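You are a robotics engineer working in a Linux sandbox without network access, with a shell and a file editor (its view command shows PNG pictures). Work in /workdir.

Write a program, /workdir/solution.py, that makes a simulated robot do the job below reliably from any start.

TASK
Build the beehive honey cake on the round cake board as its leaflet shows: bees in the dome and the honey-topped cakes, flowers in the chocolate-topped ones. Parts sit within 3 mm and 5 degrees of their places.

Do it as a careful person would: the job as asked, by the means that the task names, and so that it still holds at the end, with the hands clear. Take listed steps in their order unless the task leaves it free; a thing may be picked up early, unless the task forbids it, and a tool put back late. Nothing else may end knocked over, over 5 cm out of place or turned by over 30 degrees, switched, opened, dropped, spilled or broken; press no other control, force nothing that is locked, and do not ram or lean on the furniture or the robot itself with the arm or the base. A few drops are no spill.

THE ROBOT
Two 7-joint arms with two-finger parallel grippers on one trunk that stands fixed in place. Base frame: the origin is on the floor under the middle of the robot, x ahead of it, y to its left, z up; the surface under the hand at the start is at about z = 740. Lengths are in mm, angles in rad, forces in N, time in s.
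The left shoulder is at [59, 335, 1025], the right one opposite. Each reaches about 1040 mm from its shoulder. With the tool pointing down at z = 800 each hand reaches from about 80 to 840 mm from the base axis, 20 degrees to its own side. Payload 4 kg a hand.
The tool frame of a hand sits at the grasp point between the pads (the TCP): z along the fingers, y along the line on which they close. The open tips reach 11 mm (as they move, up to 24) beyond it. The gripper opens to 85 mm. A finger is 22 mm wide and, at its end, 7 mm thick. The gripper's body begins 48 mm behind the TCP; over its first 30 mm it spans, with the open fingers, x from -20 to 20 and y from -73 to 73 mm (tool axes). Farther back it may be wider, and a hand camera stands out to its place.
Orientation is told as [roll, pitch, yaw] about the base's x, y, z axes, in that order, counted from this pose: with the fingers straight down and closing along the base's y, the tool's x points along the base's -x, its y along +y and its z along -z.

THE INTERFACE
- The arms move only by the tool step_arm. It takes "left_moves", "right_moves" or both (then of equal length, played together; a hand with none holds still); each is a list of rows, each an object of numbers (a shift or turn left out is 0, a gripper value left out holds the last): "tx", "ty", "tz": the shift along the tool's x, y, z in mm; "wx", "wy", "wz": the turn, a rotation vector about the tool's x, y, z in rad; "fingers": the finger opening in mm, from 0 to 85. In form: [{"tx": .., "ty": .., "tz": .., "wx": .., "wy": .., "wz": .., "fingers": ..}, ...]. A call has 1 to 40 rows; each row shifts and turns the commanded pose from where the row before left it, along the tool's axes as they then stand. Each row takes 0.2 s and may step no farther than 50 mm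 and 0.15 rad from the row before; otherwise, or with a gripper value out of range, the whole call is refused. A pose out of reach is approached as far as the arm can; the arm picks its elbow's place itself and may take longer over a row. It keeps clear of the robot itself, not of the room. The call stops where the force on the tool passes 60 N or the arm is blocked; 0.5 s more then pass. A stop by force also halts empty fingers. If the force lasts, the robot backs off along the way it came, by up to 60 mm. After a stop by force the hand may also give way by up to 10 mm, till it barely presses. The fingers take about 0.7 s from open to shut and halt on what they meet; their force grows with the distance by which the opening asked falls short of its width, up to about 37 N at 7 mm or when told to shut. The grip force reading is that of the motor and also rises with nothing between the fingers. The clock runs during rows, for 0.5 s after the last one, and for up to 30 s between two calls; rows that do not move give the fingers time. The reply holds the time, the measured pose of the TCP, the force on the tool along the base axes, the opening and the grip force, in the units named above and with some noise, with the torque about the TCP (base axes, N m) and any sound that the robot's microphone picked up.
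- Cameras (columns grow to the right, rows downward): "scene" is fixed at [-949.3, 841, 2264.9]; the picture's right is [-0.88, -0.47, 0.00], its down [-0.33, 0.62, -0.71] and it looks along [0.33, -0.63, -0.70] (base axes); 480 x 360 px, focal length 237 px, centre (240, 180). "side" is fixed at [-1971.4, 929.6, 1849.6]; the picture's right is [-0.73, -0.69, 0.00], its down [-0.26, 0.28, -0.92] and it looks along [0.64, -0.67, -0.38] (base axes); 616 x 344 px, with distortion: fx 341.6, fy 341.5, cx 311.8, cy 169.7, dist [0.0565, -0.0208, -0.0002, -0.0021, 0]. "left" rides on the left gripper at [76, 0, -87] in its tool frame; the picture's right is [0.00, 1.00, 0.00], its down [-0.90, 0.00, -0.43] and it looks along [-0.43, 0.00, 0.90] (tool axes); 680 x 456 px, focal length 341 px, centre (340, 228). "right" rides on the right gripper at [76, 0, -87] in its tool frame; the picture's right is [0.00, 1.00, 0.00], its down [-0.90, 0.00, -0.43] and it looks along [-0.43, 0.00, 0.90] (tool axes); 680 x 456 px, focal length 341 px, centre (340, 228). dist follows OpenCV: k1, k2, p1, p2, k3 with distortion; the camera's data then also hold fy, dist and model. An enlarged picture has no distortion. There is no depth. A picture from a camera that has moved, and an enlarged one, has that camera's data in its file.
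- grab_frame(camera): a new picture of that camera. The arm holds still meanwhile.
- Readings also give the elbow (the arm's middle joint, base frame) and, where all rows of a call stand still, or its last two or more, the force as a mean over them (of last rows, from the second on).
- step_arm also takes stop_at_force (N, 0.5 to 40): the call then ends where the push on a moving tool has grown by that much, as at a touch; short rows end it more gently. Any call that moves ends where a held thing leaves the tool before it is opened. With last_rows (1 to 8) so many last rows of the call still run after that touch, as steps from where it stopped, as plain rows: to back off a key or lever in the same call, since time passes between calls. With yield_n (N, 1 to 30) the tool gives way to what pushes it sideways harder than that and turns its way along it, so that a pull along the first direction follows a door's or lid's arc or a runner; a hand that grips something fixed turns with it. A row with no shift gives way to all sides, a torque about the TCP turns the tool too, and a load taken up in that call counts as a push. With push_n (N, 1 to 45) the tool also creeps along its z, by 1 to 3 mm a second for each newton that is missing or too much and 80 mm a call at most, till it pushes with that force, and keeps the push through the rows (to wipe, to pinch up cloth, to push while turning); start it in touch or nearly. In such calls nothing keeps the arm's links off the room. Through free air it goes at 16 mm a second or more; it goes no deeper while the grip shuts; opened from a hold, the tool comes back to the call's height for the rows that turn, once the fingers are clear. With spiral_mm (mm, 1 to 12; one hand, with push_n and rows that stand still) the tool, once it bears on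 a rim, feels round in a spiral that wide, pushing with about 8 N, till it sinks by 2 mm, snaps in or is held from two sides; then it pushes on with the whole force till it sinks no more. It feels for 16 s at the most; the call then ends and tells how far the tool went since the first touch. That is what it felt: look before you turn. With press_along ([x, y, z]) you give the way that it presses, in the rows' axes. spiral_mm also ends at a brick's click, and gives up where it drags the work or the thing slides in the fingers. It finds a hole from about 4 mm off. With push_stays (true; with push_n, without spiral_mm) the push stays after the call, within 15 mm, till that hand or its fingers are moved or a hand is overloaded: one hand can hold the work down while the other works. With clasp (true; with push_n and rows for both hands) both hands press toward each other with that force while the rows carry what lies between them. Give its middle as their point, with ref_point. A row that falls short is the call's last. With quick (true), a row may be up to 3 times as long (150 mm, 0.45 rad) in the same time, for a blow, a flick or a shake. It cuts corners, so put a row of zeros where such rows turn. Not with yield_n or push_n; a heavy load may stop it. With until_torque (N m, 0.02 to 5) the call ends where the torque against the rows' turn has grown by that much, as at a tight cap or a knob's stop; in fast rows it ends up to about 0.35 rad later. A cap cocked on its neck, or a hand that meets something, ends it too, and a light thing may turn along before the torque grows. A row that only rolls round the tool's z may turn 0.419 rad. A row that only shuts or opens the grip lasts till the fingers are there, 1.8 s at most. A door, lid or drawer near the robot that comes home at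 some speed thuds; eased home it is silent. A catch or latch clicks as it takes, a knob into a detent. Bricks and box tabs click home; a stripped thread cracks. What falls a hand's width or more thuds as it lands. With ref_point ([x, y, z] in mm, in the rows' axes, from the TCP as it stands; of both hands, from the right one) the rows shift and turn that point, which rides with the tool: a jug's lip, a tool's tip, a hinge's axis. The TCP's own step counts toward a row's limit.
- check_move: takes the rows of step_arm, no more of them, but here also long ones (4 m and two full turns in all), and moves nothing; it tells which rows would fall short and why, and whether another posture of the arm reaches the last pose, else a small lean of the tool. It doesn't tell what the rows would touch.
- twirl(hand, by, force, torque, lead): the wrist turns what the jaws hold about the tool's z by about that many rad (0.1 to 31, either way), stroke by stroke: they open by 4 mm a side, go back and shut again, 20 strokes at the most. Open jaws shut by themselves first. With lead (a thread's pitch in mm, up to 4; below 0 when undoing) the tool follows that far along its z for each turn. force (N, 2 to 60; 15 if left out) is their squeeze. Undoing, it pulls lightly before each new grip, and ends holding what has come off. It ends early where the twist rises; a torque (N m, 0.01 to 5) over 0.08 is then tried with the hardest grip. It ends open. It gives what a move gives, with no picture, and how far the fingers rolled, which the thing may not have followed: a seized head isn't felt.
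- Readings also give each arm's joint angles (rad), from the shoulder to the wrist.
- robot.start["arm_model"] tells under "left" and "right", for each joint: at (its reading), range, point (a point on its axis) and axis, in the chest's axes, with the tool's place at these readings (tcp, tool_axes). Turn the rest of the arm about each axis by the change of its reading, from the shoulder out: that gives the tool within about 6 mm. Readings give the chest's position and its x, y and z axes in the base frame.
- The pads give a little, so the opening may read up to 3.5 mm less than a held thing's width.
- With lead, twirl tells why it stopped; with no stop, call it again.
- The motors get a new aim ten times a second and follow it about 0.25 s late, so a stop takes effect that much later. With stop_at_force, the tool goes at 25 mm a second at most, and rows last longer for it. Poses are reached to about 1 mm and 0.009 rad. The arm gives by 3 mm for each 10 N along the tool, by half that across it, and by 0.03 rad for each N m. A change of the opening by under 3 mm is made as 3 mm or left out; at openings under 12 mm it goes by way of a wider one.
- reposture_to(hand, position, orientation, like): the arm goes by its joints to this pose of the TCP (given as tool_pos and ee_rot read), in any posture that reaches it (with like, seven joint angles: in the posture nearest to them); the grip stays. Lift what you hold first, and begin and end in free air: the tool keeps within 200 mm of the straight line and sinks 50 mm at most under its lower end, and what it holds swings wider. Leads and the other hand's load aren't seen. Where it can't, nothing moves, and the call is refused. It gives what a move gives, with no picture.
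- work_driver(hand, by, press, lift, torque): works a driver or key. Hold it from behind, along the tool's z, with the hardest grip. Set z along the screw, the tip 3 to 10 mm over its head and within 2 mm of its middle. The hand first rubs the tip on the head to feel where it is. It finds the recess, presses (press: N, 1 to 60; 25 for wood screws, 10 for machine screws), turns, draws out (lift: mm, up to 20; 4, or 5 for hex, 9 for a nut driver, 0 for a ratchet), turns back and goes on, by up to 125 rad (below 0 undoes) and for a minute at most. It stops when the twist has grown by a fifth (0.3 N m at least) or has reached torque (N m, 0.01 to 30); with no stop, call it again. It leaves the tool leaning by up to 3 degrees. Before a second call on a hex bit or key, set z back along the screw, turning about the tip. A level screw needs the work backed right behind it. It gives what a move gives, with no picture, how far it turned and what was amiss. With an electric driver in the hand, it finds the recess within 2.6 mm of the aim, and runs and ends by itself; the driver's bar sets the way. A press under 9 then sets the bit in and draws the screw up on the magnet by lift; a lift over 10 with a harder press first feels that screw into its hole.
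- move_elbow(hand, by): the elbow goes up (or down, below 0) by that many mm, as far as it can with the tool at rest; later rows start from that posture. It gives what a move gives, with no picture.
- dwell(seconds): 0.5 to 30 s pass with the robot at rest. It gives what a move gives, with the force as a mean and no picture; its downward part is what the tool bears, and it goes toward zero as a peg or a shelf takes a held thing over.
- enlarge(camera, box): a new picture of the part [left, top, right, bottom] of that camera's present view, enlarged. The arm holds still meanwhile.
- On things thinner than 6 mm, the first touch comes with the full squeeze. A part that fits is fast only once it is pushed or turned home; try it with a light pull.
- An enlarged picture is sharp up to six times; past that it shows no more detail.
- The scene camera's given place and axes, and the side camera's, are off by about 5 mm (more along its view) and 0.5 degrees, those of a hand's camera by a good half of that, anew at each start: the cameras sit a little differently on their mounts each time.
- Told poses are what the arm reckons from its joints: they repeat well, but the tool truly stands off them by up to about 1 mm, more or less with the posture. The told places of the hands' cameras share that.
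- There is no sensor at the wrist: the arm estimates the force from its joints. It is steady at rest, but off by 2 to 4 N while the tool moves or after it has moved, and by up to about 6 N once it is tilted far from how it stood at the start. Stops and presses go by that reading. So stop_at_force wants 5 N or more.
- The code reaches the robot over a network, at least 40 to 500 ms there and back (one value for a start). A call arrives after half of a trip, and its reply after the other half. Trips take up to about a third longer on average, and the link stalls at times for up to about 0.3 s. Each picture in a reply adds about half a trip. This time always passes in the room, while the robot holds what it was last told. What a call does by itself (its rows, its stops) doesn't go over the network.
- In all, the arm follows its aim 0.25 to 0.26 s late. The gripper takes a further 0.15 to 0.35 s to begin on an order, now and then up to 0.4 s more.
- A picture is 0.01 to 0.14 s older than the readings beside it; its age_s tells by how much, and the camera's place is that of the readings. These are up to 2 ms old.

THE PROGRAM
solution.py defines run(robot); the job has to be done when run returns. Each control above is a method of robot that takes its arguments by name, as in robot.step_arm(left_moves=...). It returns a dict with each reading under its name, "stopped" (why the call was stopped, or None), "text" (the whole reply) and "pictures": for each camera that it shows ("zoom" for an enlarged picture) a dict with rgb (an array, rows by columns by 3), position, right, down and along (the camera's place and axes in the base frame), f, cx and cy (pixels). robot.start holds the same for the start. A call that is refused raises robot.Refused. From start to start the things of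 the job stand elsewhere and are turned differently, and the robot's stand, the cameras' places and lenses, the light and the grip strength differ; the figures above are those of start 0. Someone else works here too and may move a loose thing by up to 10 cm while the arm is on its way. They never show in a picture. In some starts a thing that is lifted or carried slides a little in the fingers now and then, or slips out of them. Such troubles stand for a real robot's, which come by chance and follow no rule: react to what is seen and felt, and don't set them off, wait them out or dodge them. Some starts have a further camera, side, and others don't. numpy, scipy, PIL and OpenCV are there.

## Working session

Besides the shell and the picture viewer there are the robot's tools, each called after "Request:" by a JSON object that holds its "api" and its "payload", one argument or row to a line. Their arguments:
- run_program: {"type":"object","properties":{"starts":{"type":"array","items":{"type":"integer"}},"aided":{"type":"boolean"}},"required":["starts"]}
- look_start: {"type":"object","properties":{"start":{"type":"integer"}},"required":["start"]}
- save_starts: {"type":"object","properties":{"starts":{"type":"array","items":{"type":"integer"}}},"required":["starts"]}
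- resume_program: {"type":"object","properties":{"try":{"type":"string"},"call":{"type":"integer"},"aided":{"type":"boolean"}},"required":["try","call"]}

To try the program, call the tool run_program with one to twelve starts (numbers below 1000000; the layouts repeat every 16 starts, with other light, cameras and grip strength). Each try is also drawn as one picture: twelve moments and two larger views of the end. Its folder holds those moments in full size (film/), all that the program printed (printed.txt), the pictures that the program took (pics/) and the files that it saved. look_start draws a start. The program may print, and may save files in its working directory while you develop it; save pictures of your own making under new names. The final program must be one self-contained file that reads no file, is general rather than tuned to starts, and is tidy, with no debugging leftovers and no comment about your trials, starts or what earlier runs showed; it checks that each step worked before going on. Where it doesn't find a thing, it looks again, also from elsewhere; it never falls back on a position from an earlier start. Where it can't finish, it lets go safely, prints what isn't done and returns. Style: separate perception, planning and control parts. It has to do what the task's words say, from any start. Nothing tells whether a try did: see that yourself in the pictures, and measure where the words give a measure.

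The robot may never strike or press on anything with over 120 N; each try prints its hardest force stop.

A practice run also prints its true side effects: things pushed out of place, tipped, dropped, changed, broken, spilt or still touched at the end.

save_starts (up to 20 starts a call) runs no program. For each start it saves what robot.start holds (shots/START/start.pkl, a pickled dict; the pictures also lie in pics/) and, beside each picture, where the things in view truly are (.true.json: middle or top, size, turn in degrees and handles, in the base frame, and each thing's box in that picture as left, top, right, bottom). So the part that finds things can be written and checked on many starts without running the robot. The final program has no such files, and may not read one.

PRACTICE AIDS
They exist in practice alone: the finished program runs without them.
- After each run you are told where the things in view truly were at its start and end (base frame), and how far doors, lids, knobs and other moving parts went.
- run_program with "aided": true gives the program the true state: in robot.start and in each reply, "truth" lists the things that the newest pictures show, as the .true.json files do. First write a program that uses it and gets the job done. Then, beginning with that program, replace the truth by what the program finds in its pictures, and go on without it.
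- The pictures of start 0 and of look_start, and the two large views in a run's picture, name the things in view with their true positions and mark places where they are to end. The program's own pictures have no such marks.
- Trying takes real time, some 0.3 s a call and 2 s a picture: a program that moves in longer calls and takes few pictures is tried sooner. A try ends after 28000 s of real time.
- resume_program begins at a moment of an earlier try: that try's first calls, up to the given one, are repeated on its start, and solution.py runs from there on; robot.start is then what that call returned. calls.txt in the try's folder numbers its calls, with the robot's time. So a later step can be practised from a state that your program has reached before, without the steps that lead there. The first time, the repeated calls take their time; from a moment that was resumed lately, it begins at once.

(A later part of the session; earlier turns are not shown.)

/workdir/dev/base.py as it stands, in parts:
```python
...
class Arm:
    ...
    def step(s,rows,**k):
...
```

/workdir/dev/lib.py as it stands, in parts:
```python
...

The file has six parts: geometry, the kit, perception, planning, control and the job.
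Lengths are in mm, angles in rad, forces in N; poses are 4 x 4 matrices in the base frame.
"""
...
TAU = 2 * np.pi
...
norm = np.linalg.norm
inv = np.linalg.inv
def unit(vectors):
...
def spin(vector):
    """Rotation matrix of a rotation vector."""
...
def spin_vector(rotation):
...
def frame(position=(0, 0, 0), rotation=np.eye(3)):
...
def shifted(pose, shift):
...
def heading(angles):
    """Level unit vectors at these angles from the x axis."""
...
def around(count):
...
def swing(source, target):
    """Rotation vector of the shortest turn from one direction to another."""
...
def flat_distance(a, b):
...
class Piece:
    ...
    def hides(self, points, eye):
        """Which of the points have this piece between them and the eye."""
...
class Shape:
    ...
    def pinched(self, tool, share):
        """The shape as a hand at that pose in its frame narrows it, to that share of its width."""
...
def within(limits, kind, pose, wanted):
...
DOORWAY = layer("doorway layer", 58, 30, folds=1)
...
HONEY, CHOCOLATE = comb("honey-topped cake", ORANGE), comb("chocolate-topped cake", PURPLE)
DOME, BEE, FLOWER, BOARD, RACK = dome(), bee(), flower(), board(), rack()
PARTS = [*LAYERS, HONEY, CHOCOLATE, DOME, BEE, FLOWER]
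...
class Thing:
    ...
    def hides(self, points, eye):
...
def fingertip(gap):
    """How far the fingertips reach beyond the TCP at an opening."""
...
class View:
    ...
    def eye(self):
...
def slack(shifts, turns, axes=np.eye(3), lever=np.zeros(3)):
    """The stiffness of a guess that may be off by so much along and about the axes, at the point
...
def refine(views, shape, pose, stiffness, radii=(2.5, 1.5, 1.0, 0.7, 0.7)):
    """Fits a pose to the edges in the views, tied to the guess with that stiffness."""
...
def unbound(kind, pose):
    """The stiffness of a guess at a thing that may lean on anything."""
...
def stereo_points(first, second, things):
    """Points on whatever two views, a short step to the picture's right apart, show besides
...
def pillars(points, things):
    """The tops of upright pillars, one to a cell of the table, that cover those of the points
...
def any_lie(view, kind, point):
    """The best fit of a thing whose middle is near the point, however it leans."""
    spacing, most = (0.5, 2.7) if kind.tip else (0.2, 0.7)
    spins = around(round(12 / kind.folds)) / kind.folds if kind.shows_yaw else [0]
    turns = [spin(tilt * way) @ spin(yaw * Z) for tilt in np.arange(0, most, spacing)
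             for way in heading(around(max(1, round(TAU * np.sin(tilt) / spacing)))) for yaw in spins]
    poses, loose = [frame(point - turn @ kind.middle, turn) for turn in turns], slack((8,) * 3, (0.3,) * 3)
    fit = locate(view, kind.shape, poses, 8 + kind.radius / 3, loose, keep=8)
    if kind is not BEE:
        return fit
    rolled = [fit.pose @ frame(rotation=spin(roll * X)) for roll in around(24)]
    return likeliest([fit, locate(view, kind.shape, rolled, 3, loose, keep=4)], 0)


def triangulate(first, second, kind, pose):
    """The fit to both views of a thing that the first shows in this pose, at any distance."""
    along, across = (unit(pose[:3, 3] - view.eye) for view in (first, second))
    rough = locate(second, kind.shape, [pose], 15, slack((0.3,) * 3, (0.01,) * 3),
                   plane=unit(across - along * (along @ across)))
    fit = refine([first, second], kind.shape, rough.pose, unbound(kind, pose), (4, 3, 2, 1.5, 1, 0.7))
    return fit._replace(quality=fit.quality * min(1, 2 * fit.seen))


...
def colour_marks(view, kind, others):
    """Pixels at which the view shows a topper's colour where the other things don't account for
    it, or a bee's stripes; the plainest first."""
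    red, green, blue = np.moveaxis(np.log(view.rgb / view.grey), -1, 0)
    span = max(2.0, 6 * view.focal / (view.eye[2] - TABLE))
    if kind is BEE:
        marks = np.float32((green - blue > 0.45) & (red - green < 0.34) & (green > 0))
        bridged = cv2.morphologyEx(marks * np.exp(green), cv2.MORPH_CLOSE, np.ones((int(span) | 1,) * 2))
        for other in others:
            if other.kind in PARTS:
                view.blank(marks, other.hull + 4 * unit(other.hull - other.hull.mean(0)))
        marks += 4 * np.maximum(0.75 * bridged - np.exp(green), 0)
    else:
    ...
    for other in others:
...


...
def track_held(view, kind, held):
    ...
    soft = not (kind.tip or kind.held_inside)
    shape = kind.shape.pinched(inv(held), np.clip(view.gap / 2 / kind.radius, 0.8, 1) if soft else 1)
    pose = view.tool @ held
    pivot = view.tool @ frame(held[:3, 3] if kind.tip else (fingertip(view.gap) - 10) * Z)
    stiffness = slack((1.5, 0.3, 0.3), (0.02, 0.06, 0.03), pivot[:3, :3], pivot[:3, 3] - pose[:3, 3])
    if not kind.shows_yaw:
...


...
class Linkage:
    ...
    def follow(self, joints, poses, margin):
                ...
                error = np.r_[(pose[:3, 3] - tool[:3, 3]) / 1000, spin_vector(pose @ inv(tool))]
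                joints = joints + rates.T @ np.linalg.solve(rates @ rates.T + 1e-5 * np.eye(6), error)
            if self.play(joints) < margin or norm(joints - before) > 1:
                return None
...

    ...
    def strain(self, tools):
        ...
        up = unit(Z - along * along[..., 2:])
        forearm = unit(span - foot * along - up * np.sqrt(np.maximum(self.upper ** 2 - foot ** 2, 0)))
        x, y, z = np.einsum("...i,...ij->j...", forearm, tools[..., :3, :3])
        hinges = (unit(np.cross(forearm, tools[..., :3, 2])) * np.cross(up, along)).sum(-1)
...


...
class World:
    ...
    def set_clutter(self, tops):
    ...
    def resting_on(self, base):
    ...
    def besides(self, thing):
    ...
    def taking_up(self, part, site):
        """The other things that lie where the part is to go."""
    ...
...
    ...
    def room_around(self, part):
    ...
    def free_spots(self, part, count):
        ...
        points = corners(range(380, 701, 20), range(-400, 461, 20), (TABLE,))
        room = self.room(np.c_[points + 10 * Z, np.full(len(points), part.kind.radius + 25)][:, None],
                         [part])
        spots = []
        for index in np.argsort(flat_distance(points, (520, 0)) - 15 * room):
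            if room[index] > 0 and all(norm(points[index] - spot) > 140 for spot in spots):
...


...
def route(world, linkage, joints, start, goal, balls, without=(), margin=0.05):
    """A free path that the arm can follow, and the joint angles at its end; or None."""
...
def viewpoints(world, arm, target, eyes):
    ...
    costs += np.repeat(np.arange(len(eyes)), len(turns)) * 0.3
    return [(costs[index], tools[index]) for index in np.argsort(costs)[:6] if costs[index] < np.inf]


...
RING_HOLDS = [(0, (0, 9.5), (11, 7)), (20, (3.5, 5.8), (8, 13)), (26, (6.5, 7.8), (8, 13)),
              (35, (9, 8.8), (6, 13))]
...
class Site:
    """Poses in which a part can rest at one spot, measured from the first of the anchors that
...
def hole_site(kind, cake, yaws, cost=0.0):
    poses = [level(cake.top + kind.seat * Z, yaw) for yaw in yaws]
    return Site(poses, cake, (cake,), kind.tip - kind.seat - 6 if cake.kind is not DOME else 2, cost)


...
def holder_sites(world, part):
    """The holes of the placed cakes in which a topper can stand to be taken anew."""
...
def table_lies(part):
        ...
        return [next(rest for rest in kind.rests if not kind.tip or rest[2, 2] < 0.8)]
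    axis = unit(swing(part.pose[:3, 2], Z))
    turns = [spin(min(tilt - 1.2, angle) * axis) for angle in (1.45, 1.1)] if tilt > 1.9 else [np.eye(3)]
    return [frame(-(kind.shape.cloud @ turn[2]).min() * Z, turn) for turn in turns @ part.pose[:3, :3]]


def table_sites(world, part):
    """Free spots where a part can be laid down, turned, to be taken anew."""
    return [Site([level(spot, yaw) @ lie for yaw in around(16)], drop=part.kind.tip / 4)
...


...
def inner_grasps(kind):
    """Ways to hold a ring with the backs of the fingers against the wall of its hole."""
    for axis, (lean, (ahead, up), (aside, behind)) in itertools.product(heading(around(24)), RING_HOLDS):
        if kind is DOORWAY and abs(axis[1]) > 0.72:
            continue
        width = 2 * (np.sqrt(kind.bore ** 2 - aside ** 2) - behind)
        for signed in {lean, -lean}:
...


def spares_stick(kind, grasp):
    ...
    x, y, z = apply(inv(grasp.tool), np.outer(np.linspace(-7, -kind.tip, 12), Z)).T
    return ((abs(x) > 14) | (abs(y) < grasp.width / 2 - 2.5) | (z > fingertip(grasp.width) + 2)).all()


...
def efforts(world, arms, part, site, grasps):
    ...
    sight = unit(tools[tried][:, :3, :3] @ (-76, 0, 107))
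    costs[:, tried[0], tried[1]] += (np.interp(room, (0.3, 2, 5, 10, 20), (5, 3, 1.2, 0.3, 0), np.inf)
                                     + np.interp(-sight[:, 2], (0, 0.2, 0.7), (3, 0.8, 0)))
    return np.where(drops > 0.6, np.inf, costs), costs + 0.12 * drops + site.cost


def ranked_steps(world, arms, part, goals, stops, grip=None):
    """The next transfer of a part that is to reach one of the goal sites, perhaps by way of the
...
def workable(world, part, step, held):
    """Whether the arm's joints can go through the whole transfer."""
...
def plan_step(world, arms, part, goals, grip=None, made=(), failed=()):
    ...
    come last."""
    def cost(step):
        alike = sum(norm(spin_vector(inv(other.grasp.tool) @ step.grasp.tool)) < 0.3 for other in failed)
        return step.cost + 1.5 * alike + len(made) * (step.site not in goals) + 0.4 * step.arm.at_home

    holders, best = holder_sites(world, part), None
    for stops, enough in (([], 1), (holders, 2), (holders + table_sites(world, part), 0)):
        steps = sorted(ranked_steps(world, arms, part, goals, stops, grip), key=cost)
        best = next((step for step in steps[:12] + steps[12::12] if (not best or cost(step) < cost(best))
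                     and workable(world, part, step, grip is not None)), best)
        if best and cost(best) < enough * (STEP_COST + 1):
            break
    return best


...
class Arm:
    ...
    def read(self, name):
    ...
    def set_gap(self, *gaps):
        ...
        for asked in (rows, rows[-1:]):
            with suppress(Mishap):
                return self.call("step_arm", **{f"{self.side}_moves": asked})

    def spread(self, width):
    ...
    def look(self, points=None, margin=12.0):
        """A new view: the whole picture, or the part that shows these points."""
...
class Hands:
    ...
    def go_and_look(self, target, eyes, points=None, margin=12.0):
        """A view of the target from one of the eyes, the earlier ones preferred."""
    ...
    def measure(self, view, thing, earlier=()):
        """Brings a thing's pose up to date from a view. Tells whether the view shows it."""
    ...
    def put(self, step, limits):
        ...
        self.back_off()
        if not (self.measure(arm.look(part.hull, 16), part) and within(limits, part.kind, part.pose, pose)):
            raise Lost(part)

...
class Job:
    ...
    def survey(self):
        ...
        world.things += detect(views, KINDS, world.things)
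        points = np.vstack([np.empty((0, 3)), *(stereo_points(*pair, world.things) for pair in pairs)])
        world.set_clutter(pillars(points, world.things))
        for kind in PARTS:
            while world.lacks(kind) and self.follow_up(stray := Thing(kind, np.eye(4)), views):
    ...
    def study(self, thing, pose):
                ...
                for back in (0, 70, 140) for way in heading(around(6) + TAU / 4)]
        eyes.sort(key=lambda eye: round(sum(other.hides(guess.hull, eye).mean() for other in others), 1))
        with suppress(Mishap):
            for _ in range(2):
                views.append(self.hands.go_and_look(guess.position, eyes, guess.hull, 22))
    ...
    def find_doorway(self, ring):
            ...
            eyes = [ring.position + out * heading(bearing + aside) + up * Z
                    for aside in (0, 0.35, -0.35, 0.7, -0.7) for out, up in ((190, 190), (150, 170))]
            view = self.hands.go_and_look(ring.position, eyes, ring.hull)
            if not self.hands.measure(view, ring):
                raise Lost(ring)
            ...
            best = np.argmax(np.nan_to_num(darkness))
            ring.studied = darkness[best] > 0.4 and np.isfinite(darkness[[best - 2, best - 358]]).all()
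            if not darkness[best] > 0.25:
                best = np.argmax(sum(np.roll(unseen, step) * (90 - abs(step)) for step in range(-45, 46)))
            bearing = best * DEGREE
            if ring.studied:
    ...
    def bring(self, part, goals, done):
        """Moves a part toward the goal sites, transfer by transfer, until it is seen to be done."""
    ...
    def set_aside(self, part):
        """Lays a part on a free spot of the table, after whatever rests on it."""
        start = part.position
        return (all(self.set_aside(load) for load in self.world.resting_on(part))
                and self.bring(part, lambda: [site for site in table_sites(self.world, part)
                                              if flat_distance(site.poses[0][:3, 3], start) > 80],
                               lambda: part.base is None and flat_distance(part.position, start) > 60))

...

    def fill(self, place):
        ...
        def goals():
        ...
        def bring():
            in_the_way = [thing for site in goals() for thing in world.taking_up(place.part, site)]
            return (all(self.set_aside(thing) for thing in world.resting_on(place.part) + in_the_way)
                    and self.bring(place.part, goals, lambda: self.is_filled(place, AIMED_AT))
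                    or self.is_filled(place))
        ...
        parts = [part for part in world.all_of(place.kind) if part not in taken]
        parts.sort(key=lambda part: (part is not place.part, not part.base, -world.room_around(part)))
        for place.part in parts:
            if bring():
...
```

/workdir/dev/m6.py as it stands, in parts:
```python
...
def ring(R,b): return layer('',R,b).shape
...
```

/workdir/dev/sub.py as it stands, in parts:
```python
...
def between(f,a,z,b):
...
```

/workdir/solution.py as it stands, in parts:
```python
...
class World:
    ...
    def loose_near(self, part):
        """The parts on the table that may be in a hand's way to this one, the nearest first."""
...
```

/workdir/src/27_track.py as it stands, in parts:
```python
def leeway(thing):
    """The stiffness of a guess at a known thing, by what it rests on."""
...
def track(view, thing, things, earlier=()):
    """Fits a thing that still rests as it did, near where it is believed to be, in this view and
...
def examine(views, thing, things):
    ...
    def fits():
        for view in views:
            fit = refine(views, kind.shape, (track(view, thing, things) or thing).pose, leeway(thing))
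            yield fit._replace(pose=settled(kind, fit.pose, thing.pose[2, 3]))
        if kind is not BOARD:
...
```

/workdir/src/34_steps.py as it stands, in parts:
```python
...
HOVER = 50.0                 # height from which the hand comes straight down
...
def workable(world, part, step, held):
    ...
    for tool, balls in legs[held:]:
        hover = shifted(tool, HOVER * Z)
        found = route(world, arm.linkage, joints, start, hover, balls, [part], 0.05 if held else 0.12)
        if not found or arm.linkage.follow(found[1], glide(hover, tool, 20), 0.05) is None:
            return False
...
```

```bash
cd /workdir && export OMP_NUM_THREADS=1 && python3 - <<'E'
from dev.sub import *
between('32','    def loose_near(self, part):','    def forget','''    def neighbours(self, part):
        """The parts that may be in a hand's way to this one: the loose ones, then the cakes
        round the hive; the nearest first."""
        apart = {other: flat_distance(other.position, part.position) - other.kind.radius
                 for other in self.besides(part)
                 if other.kind in ((HONEY, CHOCOLATE) if other.base else PARTS)}
        near = [other for other in apart
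                if apart[other] < part.kind.radius + (30 if other.base else 70)]
        return sorted(near, key=lambda other: (other.base is not None, apart[other]))

''')
between('50','    def fill(self, place):','        world = self.world\n\n        def goals','''    def dig_out(self, part):
        """Sets a part aside, and first as many of its neighbours as that takes."""
        return self.set_aside(part) or any(
            part in self.world.things and self.set_aside(other) and self.set_aside(part)
            for other in self.world.neighbours(part))

    def fill(self, place):
        """Brings a part to the place: any that is free, after taking away what lies on it or in
        the place. Tells whether one is seen to sit there."""
''')
between('50','        return bool(parts) and any(','    def inspect','''        return bool(parts and goals()) and self.dig_out(place.part) and bring()

''')
E
python3 build.py; sed -n 1,94p src/20_vision.py; sed -n 28,200p src/25_detect.py; cat build.py; awk 'length>100 {print FILENAME":"FNR": "length}' src/*.py
```

```text
# ======================================================================================
# Perception
# ======================================================================================

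PICTURE_SIZE = np.array([680, 456])
TONE_STEPS = np.array([14.0, 22.0, 0.045, 0.09, 14.0])   # the least step that counts as an edge

Fit = namedtuple("Fit", "pose quality seen")
Matches = namedtuple("Matches", "points normals pixels weights seen")


def table_colour(rgb):
    """The colour of the grey table, which fills most of a wide picture."""
    colours = np.log(rgb[:rgb.shape[0] * 6 // 10:3, ::3].reshape(-1, 3) + 4.0)
    warmth = colours[:, 0] - colours[:, 2]
    grey = colours[abs(warmth - np.percentile(warmth, 20)) < 0.06]
    return np.exp(np.median(grey - grey[:, 1:2], axis=0) + np.median(grey[:, 1]))


def sample(image, pixels):
    pixels = np.float32(pixels)
    return cv2.remap(image, pixels[..., 0], pixels[..., 1], cv2.INTER_LINEAR,
                     borderMode=cv2.BORDER_REPLICATE)


class Camera:
    """A hand's camera: its pose on the tool, its lens and its colour cast."""

    def __init__(self, picture, tool):
        axes = Rotation.from_matrix(np.c_[picture["right"], picture["down"], picture["along"]])
        self.mount = inv(tool) @ frame(picture["position"], axes.as_matrix())
        self.focal, self.centre = picture["f"], np.array([picture["cx"], picture["cy"]])
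        grey = table_colour(picture["rgb"])
        self.cast = grey / grey[1]

    def box_around(self, tool, points, margin):
        """The part of the picture to enlarge so as to show these points and a margin (mm)."""
        local = apply(inv(tool @ self.mount), points)
        scale = self.focal / np.maximum(local[:, 2:], 1)
        low = np.clip(((local[:, :2] - margin) * scale + self.centre).min(0), 0, PICTURE_SIZE)
        high = np.clip(((local[:, :2] + margin) * scale + self.centre).max(0), 0, PICTURE_SIZE)
        half = PICTURE_SIZE / 2 * np.clip(((high - low) / PICTURE_SIZE).max(), 0.18, 1)
        middle = np.clip((low + high) / 2, half, PICTURE_SIZE - half)
        return [int(round(value)) for value in (*(middle - half), *(middle + half))]


class View:
    """A picture from a hand's camera, with its tones and the place it was taken from."""

    def __init__(self, picture, camera, tool, gap):
        self.camera, self.tool, self.gap, self.screens = camera, tool, gap, []
        self.focal, self.centre = picture["f"], np.array([picture["cx"], picture["cy"]]) - 0.5
        self.lens = np.array([[self.focal, 0, self.centre[0]], [0, self.focal, self.centre[1]], Z])
        rgb = np.ascontiguousarray(picture["rgb"])
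        if picture.get("dist") is not None:
            lens = self.lens.copy()
            lens[1, 1] = picture["fy"]
            rgb = cv2.undistort(rgb, lens, np.array(picture["dist"], float), None, self.lens)
        self.size = np.array(rgb.shape[1::-1])
        self.rgb = cv2.GaussianBlur(np.float32((rgb + 4.0) / camera.cast), (0, 0), 0.7)
        red, green, blue = cv2.split(self.rgb)
        redness, yellowness = np.log(red / green), np.log(green / blue)
        self.tones = cv2.merge([green, red - blue, np.clip(redness - yellowness, -0.25, 0.3),
                                np.clip(redness + yellowness, -0.1, 0.35)])
        self.clear = self._clear_of_gripper()
        plain = (abs(redness) + abs(yellowness) < 0.1) & (self.clear > 0)
        self.grey = np.median(green[plain][::7] if plain.any() else green)

    @property
    def pose(self):
        return self.tool @ self.camera.mount

    @property
    def eye(self):
        return self.pose[:3, 3]

    def _clear_of_gripper(self):
        mask = np.ones(self.size[::-1], np.uint8)
        for hull in finger_hulls(self.gap):
            self.blank(mask, apply(self.tool, hull))
        return cv2.erode(mask, np.ones((7, 7), np.uint8))

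    def blank(self, mask, points):
        cv2.fillConvexPoly(mask, cv2.convexHull(np.int32(self.project(points).round())), 0)

    def changed(self, **fields):
        view = copy.copy(self)
        vars(view).update(fields)
        return view

    def screened(self, subject, things):
        """This view, knowing that the other things may hide parts of the subject."""
        sight = unit(subject.position - self.eye)
        return self.changed(screens=[
def overlap(first, second):
    """Whether two things would take up the same room."""
    return any(one.kind.shape.distance(one.pose, other.hull.mean(0)) < 2
               for one, other in ((first, second), (second, first)))


def overhead(view, tone, z, grain):
    """One tone of the view laid out on a level grid: its origin, the tone and what is seen."""
    size = int(2.6 * (view.eye[2] - z) / grain)
    origin = np.array([*(view.eye[:2] - size * grain / 2), z])
    to_picture = view.lens @ view.pose[:3, :3].T @ np.c_[grain * X, grain * Y, origin - view.eye]
    blur = max(0.3, 0.6 * grain * view.focal / (view.eye[2] - z))
    laid, seen = (cv2.warpPerspective(image, to_picture, (size, size),
                                      flags=cv2.WARP_INVERSE_MAP | cv2.INTER_LINEAR)
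                  for image in (cv2.GaussianBlur(view.tones[..., tone], (0, 0), blur), view.clear))
    return origin, laid / TONE_STEPS[tone], cv2.erode(seen, np.ones((5, 5), np.uint8))


def spot(view, kind, floor):
    """Where the view shows something like the kind's cue: (score, level pose on the floor)."""
    grain, cue = np.clip(kind.radius / 16, 2, 5), kind.cue
    origin, tone, seen = overhead(view, cue.tone, floor + cue.centre[2], grain)
    slopes = np.dstack(np.gradient(np.float32(tone), axis=(1, 0)))
    slopes *= (seen / (np.hypot(slopes[..., 0], slopes[..., 1]) + 0.2))[..., None]
    points, tangents, falling, _ = cue.outline(1e4 * Z)
    normals = np.cross(tangents, Z)
    normals *= np.sign((normals * falling).sum(1, keepdims=True)) / len(points)
    half = int(norm(points[:, :2], axis=1).max() / grain) + 2
    yaws, scores = around(90)[:45] if kind is RACK else [0.0], []
    for yaw in yaws:
        stencil, turn = np.zeros((2 * half + 1, 2 * half + 1, 2), np.float32), spin(yaw * Z).T[:, :2]
        columns, rows = (points @ turn / grain + half).round().astype(int).T
        np.add.at(stencil, (rows, columns), -normals @ turn)
        scores.append(sum(cv2.filter2D(slopes[..., i], -1, stencil[..., i]) for i in (0, 1)))
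    score, best = np.max(scores, axis=0), np.argmax(scores, axis=0)
    peaks = (score > 0.25) & (score == cv2.dilate(score, np.ones((half + 3,) * 2)))
    return [(score[row, column], level((*(origin[:2] + grain * np.array([column, row])), floor),
                                       yaws[best[row, column]]))
            for row, column in np.argwhere(peaks)]


def coloured_like(view, kind, place):
    """Whether the inside of the kind's cue at this place has the colour of its kind."""
    if kind not in PARTS:
        return True
    radii = np.linspace(kind.bore + 2, 0.8 * kind.radius, 4)
    inside = apply(place, lathe(*((radius, kind.cue.centre[2]) for radius in radii), sides=16))
    red, green, blue = np.log(sample(view.rgb, view.project(inside)[None])[0] / view.grey).T
    if kind is FLOWER:
        return np.mean((red - green > 0.08) & (green - blue < 0.06)) > 0.2
    if kind is BEE:
        return np.mean((red - green < 0.25) & (green - blue > 0.2)) > 0.2
    if kind is CHOCOLATE:
        return np.mean((red - green > 0.08) & (red - blue < 0.75) & (red < 0.25)) > 0.5
    if kind in LAYERS:
        return np.mean((red - green < 0.2) & (abs(red - blue - 0.17) < 0.33) & (green > -0.2)) > 0.7
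    return np.mean((red - green > 0.1) & (green - blue > 0.2) & (red > -0.1)) > 0.6


def fit_cue(view, views, kind, place, known):
    """Fits a kind's shape where one view shows its cue, then to the nearest views."""
    middle, poses = apply(place, kind.cue.centre), [place @ rest for rest in kind.rests]
    if kind.tip:
        poses = [frame(view.at_height(middle, pose[2, 3]), pose[:3, :3]) for pose in poses]
    guess = Thing(kind, poses[0])
    fit = locate(view.screened(guess, known), kind.shape, poses, 4 + kind.radius / 12,
                 resting(kind), keep=3 if kind.tip else 1)
    if fit.quality < LIKELY - 0.1 or fit.seen < 0.5:
        return fit._replace(quality=0.0)
    views = (other.screened(guess, known) for other in
             sorted(views, key=lambda other: norm(other.eye - middle) / other.focal))
    views = list(itertools.islice(
        (other for other in views if other.trace(kind.shape, fit.pose)[4] > 0.5), 4))
    fit = refine(views or [view], kind.shape, fit.pose, resting(kind), radii=(3, 2, 1.5))
    z = min((pose[2, 3] for pose in poses), key=lambda z: abs(z - fit.pose[2, 3]))
    return fit._replace(pose=settled(kind, fit.pose, z))


def detect(views, kinds, known=(), floor=TABLE):
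    """The things of these kinds that rest on the floor, besides the known ones, and no more of
    a kind than the kit has."""
    rated, sure = [], list(known)

    def fits_among(thing, things):
        return (sum(other.kind is thing.kind for other in things) < thing.kind.count
                and not any(overlap(thing, other) for other in things))

    for kind in kinds:
        cues = [(score, place, view) for view in views for score, place in spot(view, kind, floor)
                if at_hand(place)]
        tried = []
        for _, place, view in sorted(cues, key=lambda cue: -cue[0]):
            if (len(tried) < 3 * kind.count + 4 and coloured_like(view, kind, place)
                    and sum(norm(place[:3, 3] - other) < 15 for other in tried) < 2
                    and fits_among(Thing(kind, place @ kind.rests[0]), sure)):
                tried.append(place[:3, 3])
                fit = fit_cue(view, views, kind, place, sure)
                rated.append((fit.quality, Thing(kind, fit.pose)))
                if fit.quality > SURE and fits_among(rated[-1][1], sure):
                    sure.append(rated[-1][1])
    found = []
    for quality, thing in sorted(rated, key=lambda entry: -entry[0] - entry[1].kind.radius / 400):
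        if quality > LIKELY and fits_among(thing, [*known, *found]):
            found.append(thing)
    return found


def stereo_points(first, second, things):
    """Points on whatever two views, a short step to the picture's right apart, show besides
    the known things."""
    if apply(inv(first.pose), second.eye)[0] < 0:
        first, second = second, first
    right = unit(second.eye - first.eye)
    down = unit(np.cross(first.pose[:3, 2], right))
    axes, span = np.c_[right, down, np.cross(right, down)], 128
    lens = first.lens + span * np.outer(X, Z)
    layers = []
    for view in (first, second):
        open_part = view.clear.copy()
        for thing in things:
            if (view.pixel_size(thing.hull) * view.focal > 20).all():
                view.blank(open_part, thing.hull)
        to_picture = view.lens @ view.pose[:3, :3].T @ axes @ inv(lens)
        grey = np.uint8(np.clip(110 * view.rgb[..., 1] / view.grey, 0, 255))
        layers.append([cv2.warpPerspective(image, to_picture, tuple(view.size + (span, 0)),
                                           flags=cv2.WARP_INVERSE_MAP | cv2.INTER_LINEAR)
                       for image in (grey, cv2.erode(open_part, np.ones((13, 13), np.uint8),
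                                                     borderValue=0))])
    (left_grey, left_open), (right_grey, right_open) = layers
    matcher = cv2.StereoSGBM_create(0, span, 7, P1=400, P2=2400, disp12MaxDiff=1,
                                    uniquenessRatio=15, speckleWindowSize=150, speckleRange=1)
    disparity = matcher.compute(left_grey, right_grey) / 16
    edgy = abs(cv2.Sobel(cv2.blur(left_grey, (3, 3)), cv2.CV_32F, 1, 0)) > 40
    rows, columns = np.nonzero(edgy & (left_open > 0) & (disparity > 8))
    shifts = disparity[rows, columns]
    matches = (columns - shifts).round().astype(int)
    alike = abs(left_grey[rows, columns].astype(int) - right_grey[rows, matches]) < 25
    rays = np.c_[columns, rows, np.ones(len(rows))] @ (axes @ inv(lens)).T
    points = first.eye + rays * (first.focal * norm(second.eye - first.eye) / shifts)[:, None]
    return points[alike & (right_open[rows, matches] > 0) & (points[:, 2] > TABLE + CELL / 2)]


def pillars(points, things):
    """The tops of upright pillars, one to a cell of the table, that cover those of the points
    that are well attested and belong to none of the things."""
    for thing in things:
        points = thing.disown(points)
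    cells, members, counts = np.unique(np.floor((points - TABLE * Z) / CELL + 0.5), axis=0,
                                       return_inverse=True, return_counts=True)
    middles = np.stack([np.bincount(members.ravel(), values) / counts for values in points.T], -1)
    attested = np.nonzero(counts >= 6)[0][::-1]
    return middles[attested[np.unique(cells[attested, :2], axis=0, return_index=True)[1]]]


import glob,sys
src=''.join(open(f).read() for f in sorted(glob.glob('/workdir/src/*.py')))
open('/workdir/dev/lib.py','w').write(src.rstrip()+'\n')
if len(sys.argv)>1:
    extra=''.join('\n\n'+open(f).read() for f in sys.argv[1:] if f!='final')
    open('/workdir/solution.py','w').write(src.rstrip()+'\n'+extra)
src/25_detect.py:58: 101
src/27_track.py:56: 102
src/27_track.py:57: 107
src/27_track.py:70: 102
src/27_track.py:81: 102
src/27_track.py:100: 105
src/27_track.py:141: 101
src/27_track.py:144: 101
src/30_arm_model.py:39: 102
src/30_arm_model.py:55: 102
src/32_world.py:97: 102
src/32_world.py:149: 101
src/34_steps.py:34: 101
src/34_steps.py:60: 105
src/34_steps.py:61: 103
src/34_steps.py:97: 105
src/34_steps.py:111: 102
src/34_steps.py:179: 102
src/34_steps.py:238: 102
src/34_steps.py:250: 105
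src/34_steps.py:251: 102
src/34_steps.py:256: 105
src/44_hands.py:136: 108
src/50_job.py:58: 103
src/50_job.py:69: 105
src/50_job.py:100: 110
src/50_job.py:113: 101
src/50_job.py:120: 103
src/50_job.py:122: 106
src/50_job.py:187: 103
src/50_job.py:206: 101
src/50_job.py:213: 102
```

```bash
cd /workdir && head -4 src/25_detect.py; python3 - <<'E'
from dev.sub import *
sub('25','''        stencil, turn = np.zeros((2 * half + 1, 2 * half + 1, 2), np.float32), spin(yaw * Z).T[:, :2]
''','''        stencil = np.zeros((2 * half + 1, 2 * half + 1, 2), np.float32)
        turn = spin(yaw * Z).T[:, :2]
''')
sub('27','''    turns = [spin(tilt * way) @ spin(yaw * Z) for tilt in np.arange(0, most, spacing)
             for way in heading(around(max(1, round(TAU * np.sin(tilt) / spacing)))) for yaw in spins]
    poses, loose = [frame(point - turn @ kind.middle, turn) for turn in turns], slack((8,) * 3, (0.3,) * 3)
''','''    leans = [spin(tilt * way) for tilt in np.arange(0, most, spacing)
             for way in heading(around(max(1, round(TAU * np.sin(tilt) / spacing))))]
    turns = [lean @ spin(yaw * Z) for lean in leans for yaw in spins]
    poses = [frame(point - turn @ kind.middle, turn) for turn in turns]
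    loose = slack((8,) * 3, (0.3,) * 3)
''')
sub('27','''    fit = refine([first, second], kind.shape, rough.pose, unbound(kind, pose), (4, 3, 2, 1.5, 1, 0.7))
''','''    fit = refine([first, second], kind.shape, rough.pose, unbound(kind, pose),
                 (4, 3, 2, 1.5, 1, 0.7))
''')
sub('27','''        bridged = cv2.morphologyEx(marks * np.exp(green), cv2.MORPH_CLOSE, np.ones((int(span) | 1,) * 2))
''','''        stripe = np.ones((int(span) | 1,) * 2)
        bridged = cv2.morphologyEx(marks * np.exp(green), cv2.MORPH_CLOSE, stripe)
''')
sub('27','''    shape = kind.shape.pinched(inv(held), np.clip(view.gap / 2 / kind.radius, 0.8, 1) if soft else 1)
    pose = view.tool @ held
''','''    share = np.clip(view.gap / 2 / kind.radius, 0.8, 1) if soft else 1
    shape, pose = kind.shape.pinched(inv(held), share), view.tool @ held
''')
sub('27','pivot[:3, :3], pivot[:3, 3] - pose[:3, 3])','pivot[:3, :3], (pivot - pose)[:3, 3])')
sub('30','''                joints = joints + rates.T @ np.linalg.solve(rates @ rates.T + 1e-5 * np.eye(6), error)
''','''                damped = rates @ rates.T + 1e-5 * np.eye(6)
                joints = joints + rates.T @ np.linalg.solve(damped, error)
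''')
sub('30','''        forearm = unit(span - foot * along - up * np.sqrt(np.maximum(self.upper ** 2 - foot ** 2, 0)))
''','''        elbow = foot * along + up * np.sqrt(np.maximum(self.upper ** 2 - foot ** 2, 0))
        forearm = unit(span - elbow)
''')
sub('32','''        room = self.room(np.c_[points + 10 * Z, np.full(len(points), part.kind.radius + 25)][:, None],
                         [part])
        spots = []
''','''        balls = np.c_[points + 10 * Z, np.full(len(points), part.kind.radius + 25)]
        room, spots = self.room(balls[:, None], [part]), []
''')
sub('32','''    return [(costs[index], tools[index]) for index in np.argsort(costs)[:6] if costs[index] < np.inf]''','''    return [(costs[i], tools[i]) for i in np.argsort(costs)[:6] if costs[i] < np.inf]''')
sub('34','''    return Site(poses, cake, (cake,), kind.tip - kind.seat - 6 if cake.kind is not DOME else 2, cost)
''','''    drop = 2 if cake.kind is DOME else kind.tip - kind.seat - 6
    return Site(poses, cake, (cake,), drop, cost)
''')
between('34','''    axis = unit(swing(part.pose[:3, 2], Z))''','def table_sites','''    axis = unit(swing(part.pose[:3, 2], Z))
    angles = np.minimum(tilt - 1.2, (1.45, 1.1)) if tilt > 1.9 else [0]
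    turns = [spin(angle * axis) @ part.pose[:3, :3] for angle in angles]
    return [frame(-(kind.shape.cloud @ turn[2]).min() * Z, turn) for turn in turns]


''')
sub('34','''    for axis, (lean, (ahead, up), (aside, behind)) in itertools.product(heading(around(24)), RING_HOLDS):
        if kind is DOORWAY and abs(axis[1]) > 0.72:
            continue
''','''    axes = [axis for axis in heading(around(24)) if kind is not DOORWAY or abs(axis[1]) < 0.72]
    for axis, (lean, (ahead, up), (aside, behind)) in itertools.product(axes, RING_HOLDS):
''')
sub('34','''    return ((abs(x) > 14) | (abs(y) < grasp.width / 2 - 2.5) | (z > fingertip(grasp.width) + 2)).all()
''','''    beside, between = abs(x) > 14, abs(y) < grasp.width / 2 - 2.5
    return (beside | between | (z > fingertip(grasp.width) + 2)).all()
''')
sub('34','''    costs[:, tried[0], tried[1]] += (np.interp(room, (0.3, 2, 5, 10, 20), (5, 3, 1.2, 0.3, 0), np.inf)
                                     + np.interp(-sight[:, 2], (0, 0.2, 0.7), (3, 0.8, 0)))
''','''    cramped = np.interp(room, (0.3, 2, 5, 10, 20), (5, 3, 1.2, 0.3, 0), np.inf)
    costs[:, tried[0], tried[1]] += cramped + np.interp(-sight[:, 2], (0, 0.2, 0.7), (3, 0.8, 0))
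''')
between('34','''    def cost(step):''','''        if best and cost(best) < enough''','''    def cost(step):
        turns = [norm(spin_vector(inv(other.grasp.tool) @ step.grasp.tool)) for other in failed]
        return (step.cost + 1.5 * np.less(turns, 0.3).sum() + len(made) * (step.site not in goals)
                + 0.4 * step.arm.at_home)

    holders, best = holder_sites(world, part), None
    for stops, enough in (([], 1), (holders, 2), (holders + table_sites(world, part), 0)):
        steps = sorted(ranked_steps(world, arms, part, goals, stops, grip), key=cost)
        steps = [step for step in steps[:12] + steps[12::12] if not best or cost(step) < cost(best)]
        best = next((step for step in steps if workable(world, part, step, grip is not None)), best)
''')
sub('44','''        if not (self.measure(arm.look(part.hull, 16), part) and within(limits, part.kind, part.pose, pose)):
''','''        seen = self.measure(arm.look(part.hull, 16), part)
        if not (seen and within(limits, part.kind, part.pose, pose)):
''')
sub('50','''        points = np.vstack([np.empty((0, 3)), *(stereo_points(*pair, world.things) for pair in pairs)])
        world.set_clutter(pillars(points, world.things))
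''','''        clouds = [stereo_points(*pair, world.things) for pair in pairs]
        world.set_clutter(pillars(np.vstack([np.empty((0, 3)), *clouds]), world.things))
''')
sub('50','''        eyes.sort(key=lambda eye: round(sum(other.hides(guess.hull, eye).mean() for other in others), 1))
''','''        eyes.sort(key=lambda eye: round(sum(other.hides(guess.hull, eye).mean()
                                            for other in others), 1))
''')
sub('50','''                with suppress(Mishap):
                    yield self.hands.go_and_look(target, [target + (-back, 0, 300) for back in (0, 100, 200)])
''','''                eyes = [target + (-back, 0, 300) for back in (0, 100, 200)]
                with suppress(Mishap):
                    yield self.hands.go_and_look(target, eyes)
''')
sub('50','''                    for aside in (0, 0.35, -0.35, 0.7, -0.7) for out, up in ((190, 190), (150, 170))]
''','''                    for aside in (0, 0.35, -0.35, 0.7, -0.7)
                    for out, up in ((190, 190), (150, 170))]
''')
sub('50','''            ring.studied = darkness[best] > 0.4 and np.isfinite(darkness[[best - 2, best - 358]]).all()
            if not darkness[best] > 0.25:
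                best = np.argmax(sum(np.roll(unseen, step) * (90 - abs(step)) for step in range(-45, 46)))
''','''            whole = np.isfinite(darkness[[best - 2, best - 358]]).all()
            ring.studied = whole and darkness[best] > 0.4
            if not darkness[best] > 0.25:
                best = np.argmax(sum(np.roll(unseen, by) * (90 - abs(by)) for by in range(-45, 46)))
''')
sub('50','''        start = part.position
        return (all(self.set_aside(load) for load in self.world.resting_on(part))
                and self.bring(part, lambda: [site for site in table_sites(self.world, part)
                                              if flat_distance(site.poses[0][:3, 3], start) > 80],
                               lambda: part.base is None and flat_distance(part.position, start) > 60))
''','''        start = part.position

        def goals():
            return [site for site in table_sites(self.world, part)
                    if flat_distance(site.poses[0][:3, 3], start) > 80]

        def done():
            return part.base is None and flat_distance(part.position, start) > 60

        loads = self.world.resting_on(part)
        return all(map(self.set_aside, loads)) and self.bring(part, goals, done)
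''')
sub('50','''            in_the_way = [thing for site in goals() for thing in world.taking_up(place.part, site)]
            return (all(self.set_aside(thing) for thing in world.resting_on(place.part) + in_the_way)
''','''            in_the_way = [thing for site in goals() for thing in world.taking_up(place.part, site)]
            return (all(map(self.set_aside, world.resting_on(place.part) + in_the_way))
''')
sub('50','''        parts.sort(key=lambda part: (part is not place.part, not part.base, -world.room_around(part)))
''','''        parts.sort(key=lambda part: (part is place.part, bool(part.base), world.room_around(part)),
                   reverse=True)
''')
sub('00','''The file has six parts: geometry, the kit, perception, planning, control and the job.
''','''The hand cameras find the parts by fitting their shapes to edges in the pictures. Each part is
then taken, measured in the fingers, set down and checked; a topper that can't be stood up in one
move is set down on the way and taken anew. What has moved or fallen is searched for again.

The file has six parts: geometry, the kit, perception, planning, control and the job.
''')
E
python3 build.py; awk 'length>100 {print FILENAME":"FNR": "length}' src/*.py; python3 -m pyflakes dev/lib.py 2>&1 | head; python3 - <<'E'
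import ast,re,collections
s=open('/workdir/dev/lib.py').read();t=ast.parse(s)
names=set()
for n in ast.walk(t):
    if isinstance(n,(ast.FunctionDef,ast.ClassDef)): names.add(n.name)
    if isinstance(n,ast.Name) and isinstance(n.ctx,ast.Store): names.add(n.id)
    if isinstance(n,ast.Attribute) and isinstance(n.ctx,ast.Store): names.add(n.attr)
    if isinstance(n,ast.alias): names.add(n.asname or n.name)
    if isinstance(n,ast.arg): names.add(n.arg)
print([n for n in names if len(re.findall(r'\b%s\b'%n,s))<2])
for f in ast.walk(t):
    if isinstance(f,ast.FunctionDef):
        st={n.id for n in ast.walk(f) if isinstance(n,ast.Name) and isinstance(n.ctx,ast.Store)}|{a.arg for a in f.args.args};ld={n.id for n in ast.walk(f) if isinstance(n,ast.Name) and isinstance(n.ctx,ast.Load)}
        if st-ld-{'_','self'}: print(f.name,st-ld)
E
cat dev/mocks.sh; wc dev/lib.py
```

```text
LIKELY, SURE, EXACT = 0.48, 0.7, 0.85        # grades of a fit's quality
CELL = 12.0


src/27_track.py:84: 102
src/34_steps.py:240: 102
python3.13: No module named pyflakes
[]
#!/bin/bash
# dev/mocks.sh seed pdrop pmove RUN...
export OMP_NUM_THREADS=1 OPENBLAS_NUM_THREADS=1; s=$1;a=$2;b=$3;shift 3
printf '%s\n' "$@" | xargs -P2 -I{} sh -c "python3 -m dev.mock {} $s $a $b > /tmp/m_{}.txt 2>&1"
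for r in "$@"; do grep -v -E "isn't where|left the tool" /tmp/m_$r.txt | tail -${N:-8} | sed -E 's/\[ +/[/g; s/  +/ /g; s/\.( |\])/\1/g'; done
  2204  12956 106401 dev/lib.py
```

```bash
cd /workdir && sed -n 84p src/27_track.py; sed -n 236,243p src/34_steps.py; python3 - <<'E'
from dev.sub import *
sub('27','''            fit = refine(views, kind.shape, (track(view, thing, things) or thing).pose, leeway(thing))
''','''            rough = track(view, thing, things) or thing
            fit = refine(views, kind.shape, rough.pose, leeway(thing))
''')
sub('34','''        hover = shifted(tool, HOVER * Z)
        found = route(world, arm.linkage, joints, start, hover, balls, [part], 0.05 if held else 0.12)
''','''        hover, margin = shifted(tool, HOVER * Z), 0.05 if held else 0.12
        found = route(world, arm.linkage, joints, start, hover, balls, [part], margin)
''')
sub('25','CELL = 12.0\n','CELL = 12.0                                  # grain of the map of what else stands on the table\n')
E
python3 build.py; N=3 timeout 560 dev/mocks.sh 1 0.05 0.05 029_start35 029_start38 027_start33 029_start36
```

```text
            fit = refine(views, kind.shape, (track(view, thing, things) or thing).pose, leeway(thing))
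    legs = [(part.pose @ grasp.tool, hand_balls(grasp.loose)),
            (letting_go(step.site, step.pose, grasp), laden_balls(part.kind, grasp))]
    for tool, balls in legs[held:]:
        hover = shifted(tool, HOVER * Z)
        found = route(world, arm.linkage, joints, start, hover, balls, [part], 0.05 if held else 0.12)
        if not found or arm.linkage.follow(found[1], glide(hover, tool, 20), 0.05) is None:
            return False
        joints, start = found[1], hover
doorway layer: there is no place to look from
Not in place: 1 x doorway layer, 1 x widest plain layer, 1 x wide layer, 1 x medium layer, 1 x narrow layer, 1 x solid layer, 1 x dome, 3 x honey-topped cake, 3 x chocolate-topped cake, 4 x sugar bee, 3 x sugar flower
END 029_start35 t 523 pics 246 plans 1 cpu 59 BAD [0, 1, 2, 3, 4, 5, 6, 7, 8, 9, 10, 11, 12, 13, 14, 15, 16, 17, 18, 19]
 874 sugar bee [905 -108 747] 3s right 15.2 w20 table
 954 *drop sugar bee [627 57 799] honey-topped cake
END 029_start38 t 1196 pics 245 plans 34 cpu 43 ok
 957 *drop sugar bee [448 217 747] None
 971 sugar bee [448 217 747] 3s right 12.2 w17 table
END 027_start33 t 1187 pics 241 plans 33 cpu 38 ok
 928 *moved sugar bee
 983 *drop sugar bee [552 -45 747] None
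END 029_start36 t 1191 pics 248 plans 33 cpu 66 ok
```

```bash
cd /workdir && head -12 /tmp/m_029_start35.txt; cat dev/mock.py | head -70
```

```text
doorway layer: there is no place to look from
doorway layer: there is no place to look from
doorway layer: there is no place to look from
doorway layer: there is no place to look from
doorway layer: there is no place to look from
doorway layer: there is no place to look from
doorway layer: there is no place to look from
doorway layer: there is no place to look from
doorway layer: there is no place to look from
doorway layer: there is no place to look from
doorway layer: there is no place to look from
doorway layer: there is no place to look from
# python3 -m dev.mock CKFILE seed pdrop pmove : the job's logic on a kinematic mock with ideal perception
from dev.ev import *
ck,seed,pdrop,pmove=sys.argv[1],int(sys.argv[2]),float(sys.argv[3]),float(sys.argv[4]);rng=np.random.default_rng(seed);V=os.environ.get('V')
S=pickle.load(open(glob.glob(f'runs/{ck}/ck*.pkl' if '/' not in ck else ck)[0] if '/' in ck else min(glob.glob(f'runs/{ck}/ck*.pkl'),key=lambda f:int(f.split('ck')[-1][:-4])),'rb'))
TW=World();TW.things=things_of(S['things']);TW.clutter=cKDTree(S['cells'])
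class Robot:
    class Refused(Exception): pass
    def __init__(s):
        s.start=pickle.load(open('shots/0/start.pkl','rb'));r=s.r={k:v for k,v in s.start.items() if k!='pictures'};s.t=0;s.pics=0;s.held={}
        chest=frame(r['chest position'],np.array(r['chest axes']).T);s.L={h:Linkage(r['arm_model'][h],chest) for h in('left','right')}
        s.T={h:toolpose(r,h) for h in s.L}
    def reply(s,h,stopped=None):
        s.r[h+'_tool_pos']=s.T[h][:3,3];s.r[h+'_ee_rot']=Rotation.from_matrix(s.T[h][:3,:3]@POINTING_DOWN).as_euler('xyz');s.r[h+'_grip_force']=3. if h in s.held else .1;s.t+=.8
        return dict(s.r,stopped=stopped,text='')
    def release(s,h,fall):
        t,rel=s.held.pop(h);k=t.kind;b=TW.under(t)
        if k.tip:
            for c in TW.things:
                if c.kind in(HONEY,CHOCOLATE,DOME) and flat_distance(c.position,t.position)<2 and tilt_of(t.pose)<.1 and t.position[2]-c.top[2]<k.tip:
                    assert not TW.resting_on(c);t.pose=level(c.top+k.seat*Z,yaw_of(t.pose)+rng.normal()*.02);t.base=c;return
        for n in range(99):
            if fall or n: t.pose=frame(t.position+np.r_[rng.normal(size=2)*(fall+2*n),0],spin(rng.normal()*.2*Z)@t.pose[:3,:3])
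            t.base=TW.under(Thing(k,shifted(t.pose,300*Z))) if 0 else TW.under(t)
            rest=max([r for r in k.rests if not k.tip or r[2,2]<.8],key=lambda r:r[2,:3]@t.pose[2,:3]);p=level((*t.position[:2],t.floor),yaw_of(t.pose@inv(rest)))@rest
            if not fall or TW.room(np.c_[apply(p,k.shape.hull.vertices),np.zeros(len(k.shape.hull.vertices))],[t])>-1: break
        if t.base and t.base.kind is BOARD and any(pl.kind.radius==k.radius and not pl.below and flat_distance(apply(t.base.pose,pl.point),p[:3,3])<2 for pl in leaflet()): p=shifted(p,-6*Z)
        t.pose=p
    def step_arm(s,stop_at_force=None,**k):
        (key,rows),=k.items();h=key[:-6];assert 1<=len(rows)<=40
        drop=rng.integers(len(rows)) if h in s.held and 'fingers' not in rows[0] and rng.random()<pdrop else -1
        for i,w in enumerate(rows):
            d=np.array([w.get(n,0) for n in('tx','ty','tz','wx','wy','wz')]);assert norm(d[:3])<=50 and norm(d[3:])<=.15,d;s.t+=.2
            s.T[h]=s.T[h]@frame(d[:3],spin(d[3:]));q=s.L[h].follow(np.array(s.r[h+'_joint angles']),[s.T[h]],-.05);assert q is not None;s.r[h+'_joint angles']=q
            if h in s.held: s.held[h][0].pose=s.T[h]@s.held[h][1]
            gap=s.r[h+'_finger_gap'];tip=apply(s.T[h],18*Z)
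            if 'fingers' in w:
                assert 0<=w['fingers']<=85;s.r[h+'_finger_gap']=w['fingers']
                if h in s.held and (w['fingers']>gap)!=s.held[h][0].kind.held_inside: s.release(h,0)
                elif h not in s.held and len(rows)==3 and i==2:
                    t=min((t for t in TW.things if t.kind not in(BOARD,RACK) and not TW.resting_on(t)),key=lambda t:t.kind.shape.distance(t.pose,tip))
                    if t.kind.shape.distance(t.pose,tip)<10 and (w['fingers']>gap)==t.kind.held_inside: s.held[h]=t,inv(s.T[h])@t.pose;t.base=None
            near=[t for t in TW.things if t.kind.shape.distance(t.pose,tip)<25]
            if TW.room(placed(s.T[h],hand_balls(s.r[h+'_finger_gap'])),near+[x[0] for x in s.held.values()])<-1: print('  COLLISION',s.T[h][:3,3])
            if i==drop: t=s.held[h][0];s.release(h,6);print('%4.0f  *drop'%s.t,t.kind.name,t.position.round(),t.base and t.base.kind.name);return s.reply(h,'the held thing left the tool')
        return s.reply(h)
    def reposture_to(s,hand,position,orientation,like):
        s.T[hand]=s.L[hand].forward(np.array(like))[0];s.r[hand+'_joint angles']=like;return s.reply(hand)
    def dwell(s,seconds): return s.reply('left')
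    def pic(s,f=341.,c=(340,228)): s.pics+=1;s.t+=.5;return dict(s.start['pictures']['left'],f=f,cx=c[0],cy=c[1])
    def grab_frame(s,camera): return dict(pictures={camera:s.start['pictures'][camera] if s.t==0 else s.pic()})
    def enlarge(s,camera,box):
        assert 0<=box[0]<box[2]<=680 and 0<=box[1]<box[3]<=456;z=680/(box[2]-box[0]);return dict(pictures=dict(zoom=s.pic(341*z,((340-box[0])*z,(228-box[1])*z))))
R=Robot()
def seen(v,t): return v.shows(apply(t.pose,t.kind.shape.hull.vertices)).mean()>.15
def noisy(t,like=None):
    p=frame(t.position+np.r_[rng.normal(size=2)*.3,0],t.pose[:3,:3])
    return p if t.kind.shows_yaw else level(p[:3,3],0 if like is None else yaw_of(like))
def m_track(view,thing,things,earlier=()):
    c=[t for t in TW.all_of(thing.kind) if norm(t.position-thing.position)<12 and seen(view,t)]
    if c and not c[0].base and c[0].kind is not BOARD and not R.held and not TW.resting_on(c[0]) and rng.random()<pmove:
        for _ in range(20):
            p=shifted(c[0].pose,rng.uniform(20,100)*heading(rng.uniform(0,7)))
            if TW.room(np.r_[p[:3,3],c[0].kind.radius+5][None],c)>0: c[0].pose=p;print('%4.0f  *moved'%R.t,thing.kind.name);return None
    return Fit(noisy(c[0],thing.pose),.95,1) if c else None
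def m_held(view,kind,held): return next((Fit(rel if kind.shows_yaw else held,.95,1) for t,rel in R.held.values()),None)
def m_detect(views,kinds,known=(),floor=TABLE):
    return [Thing(t.kind,noisy(t)) for t in TW.things if t.kind in kinds and abs(t.floor-floor)<7 and not t.in_hole and any(seen(v,t) for v in views) and not any(overlap(t,o) for o in known)]
def m_dark(view,ring):
    t=TW.all_of(DOORWAY)[0];w=heading(around(360));d=np.exp(-(wrap(around(360)-yaw_of(t.pose)+TAU/4)/.1)**2)*.8
    return np.where((unit(view.eye-ring.position-59*w)*w).sum(1)>.3,d,np.nan)
```

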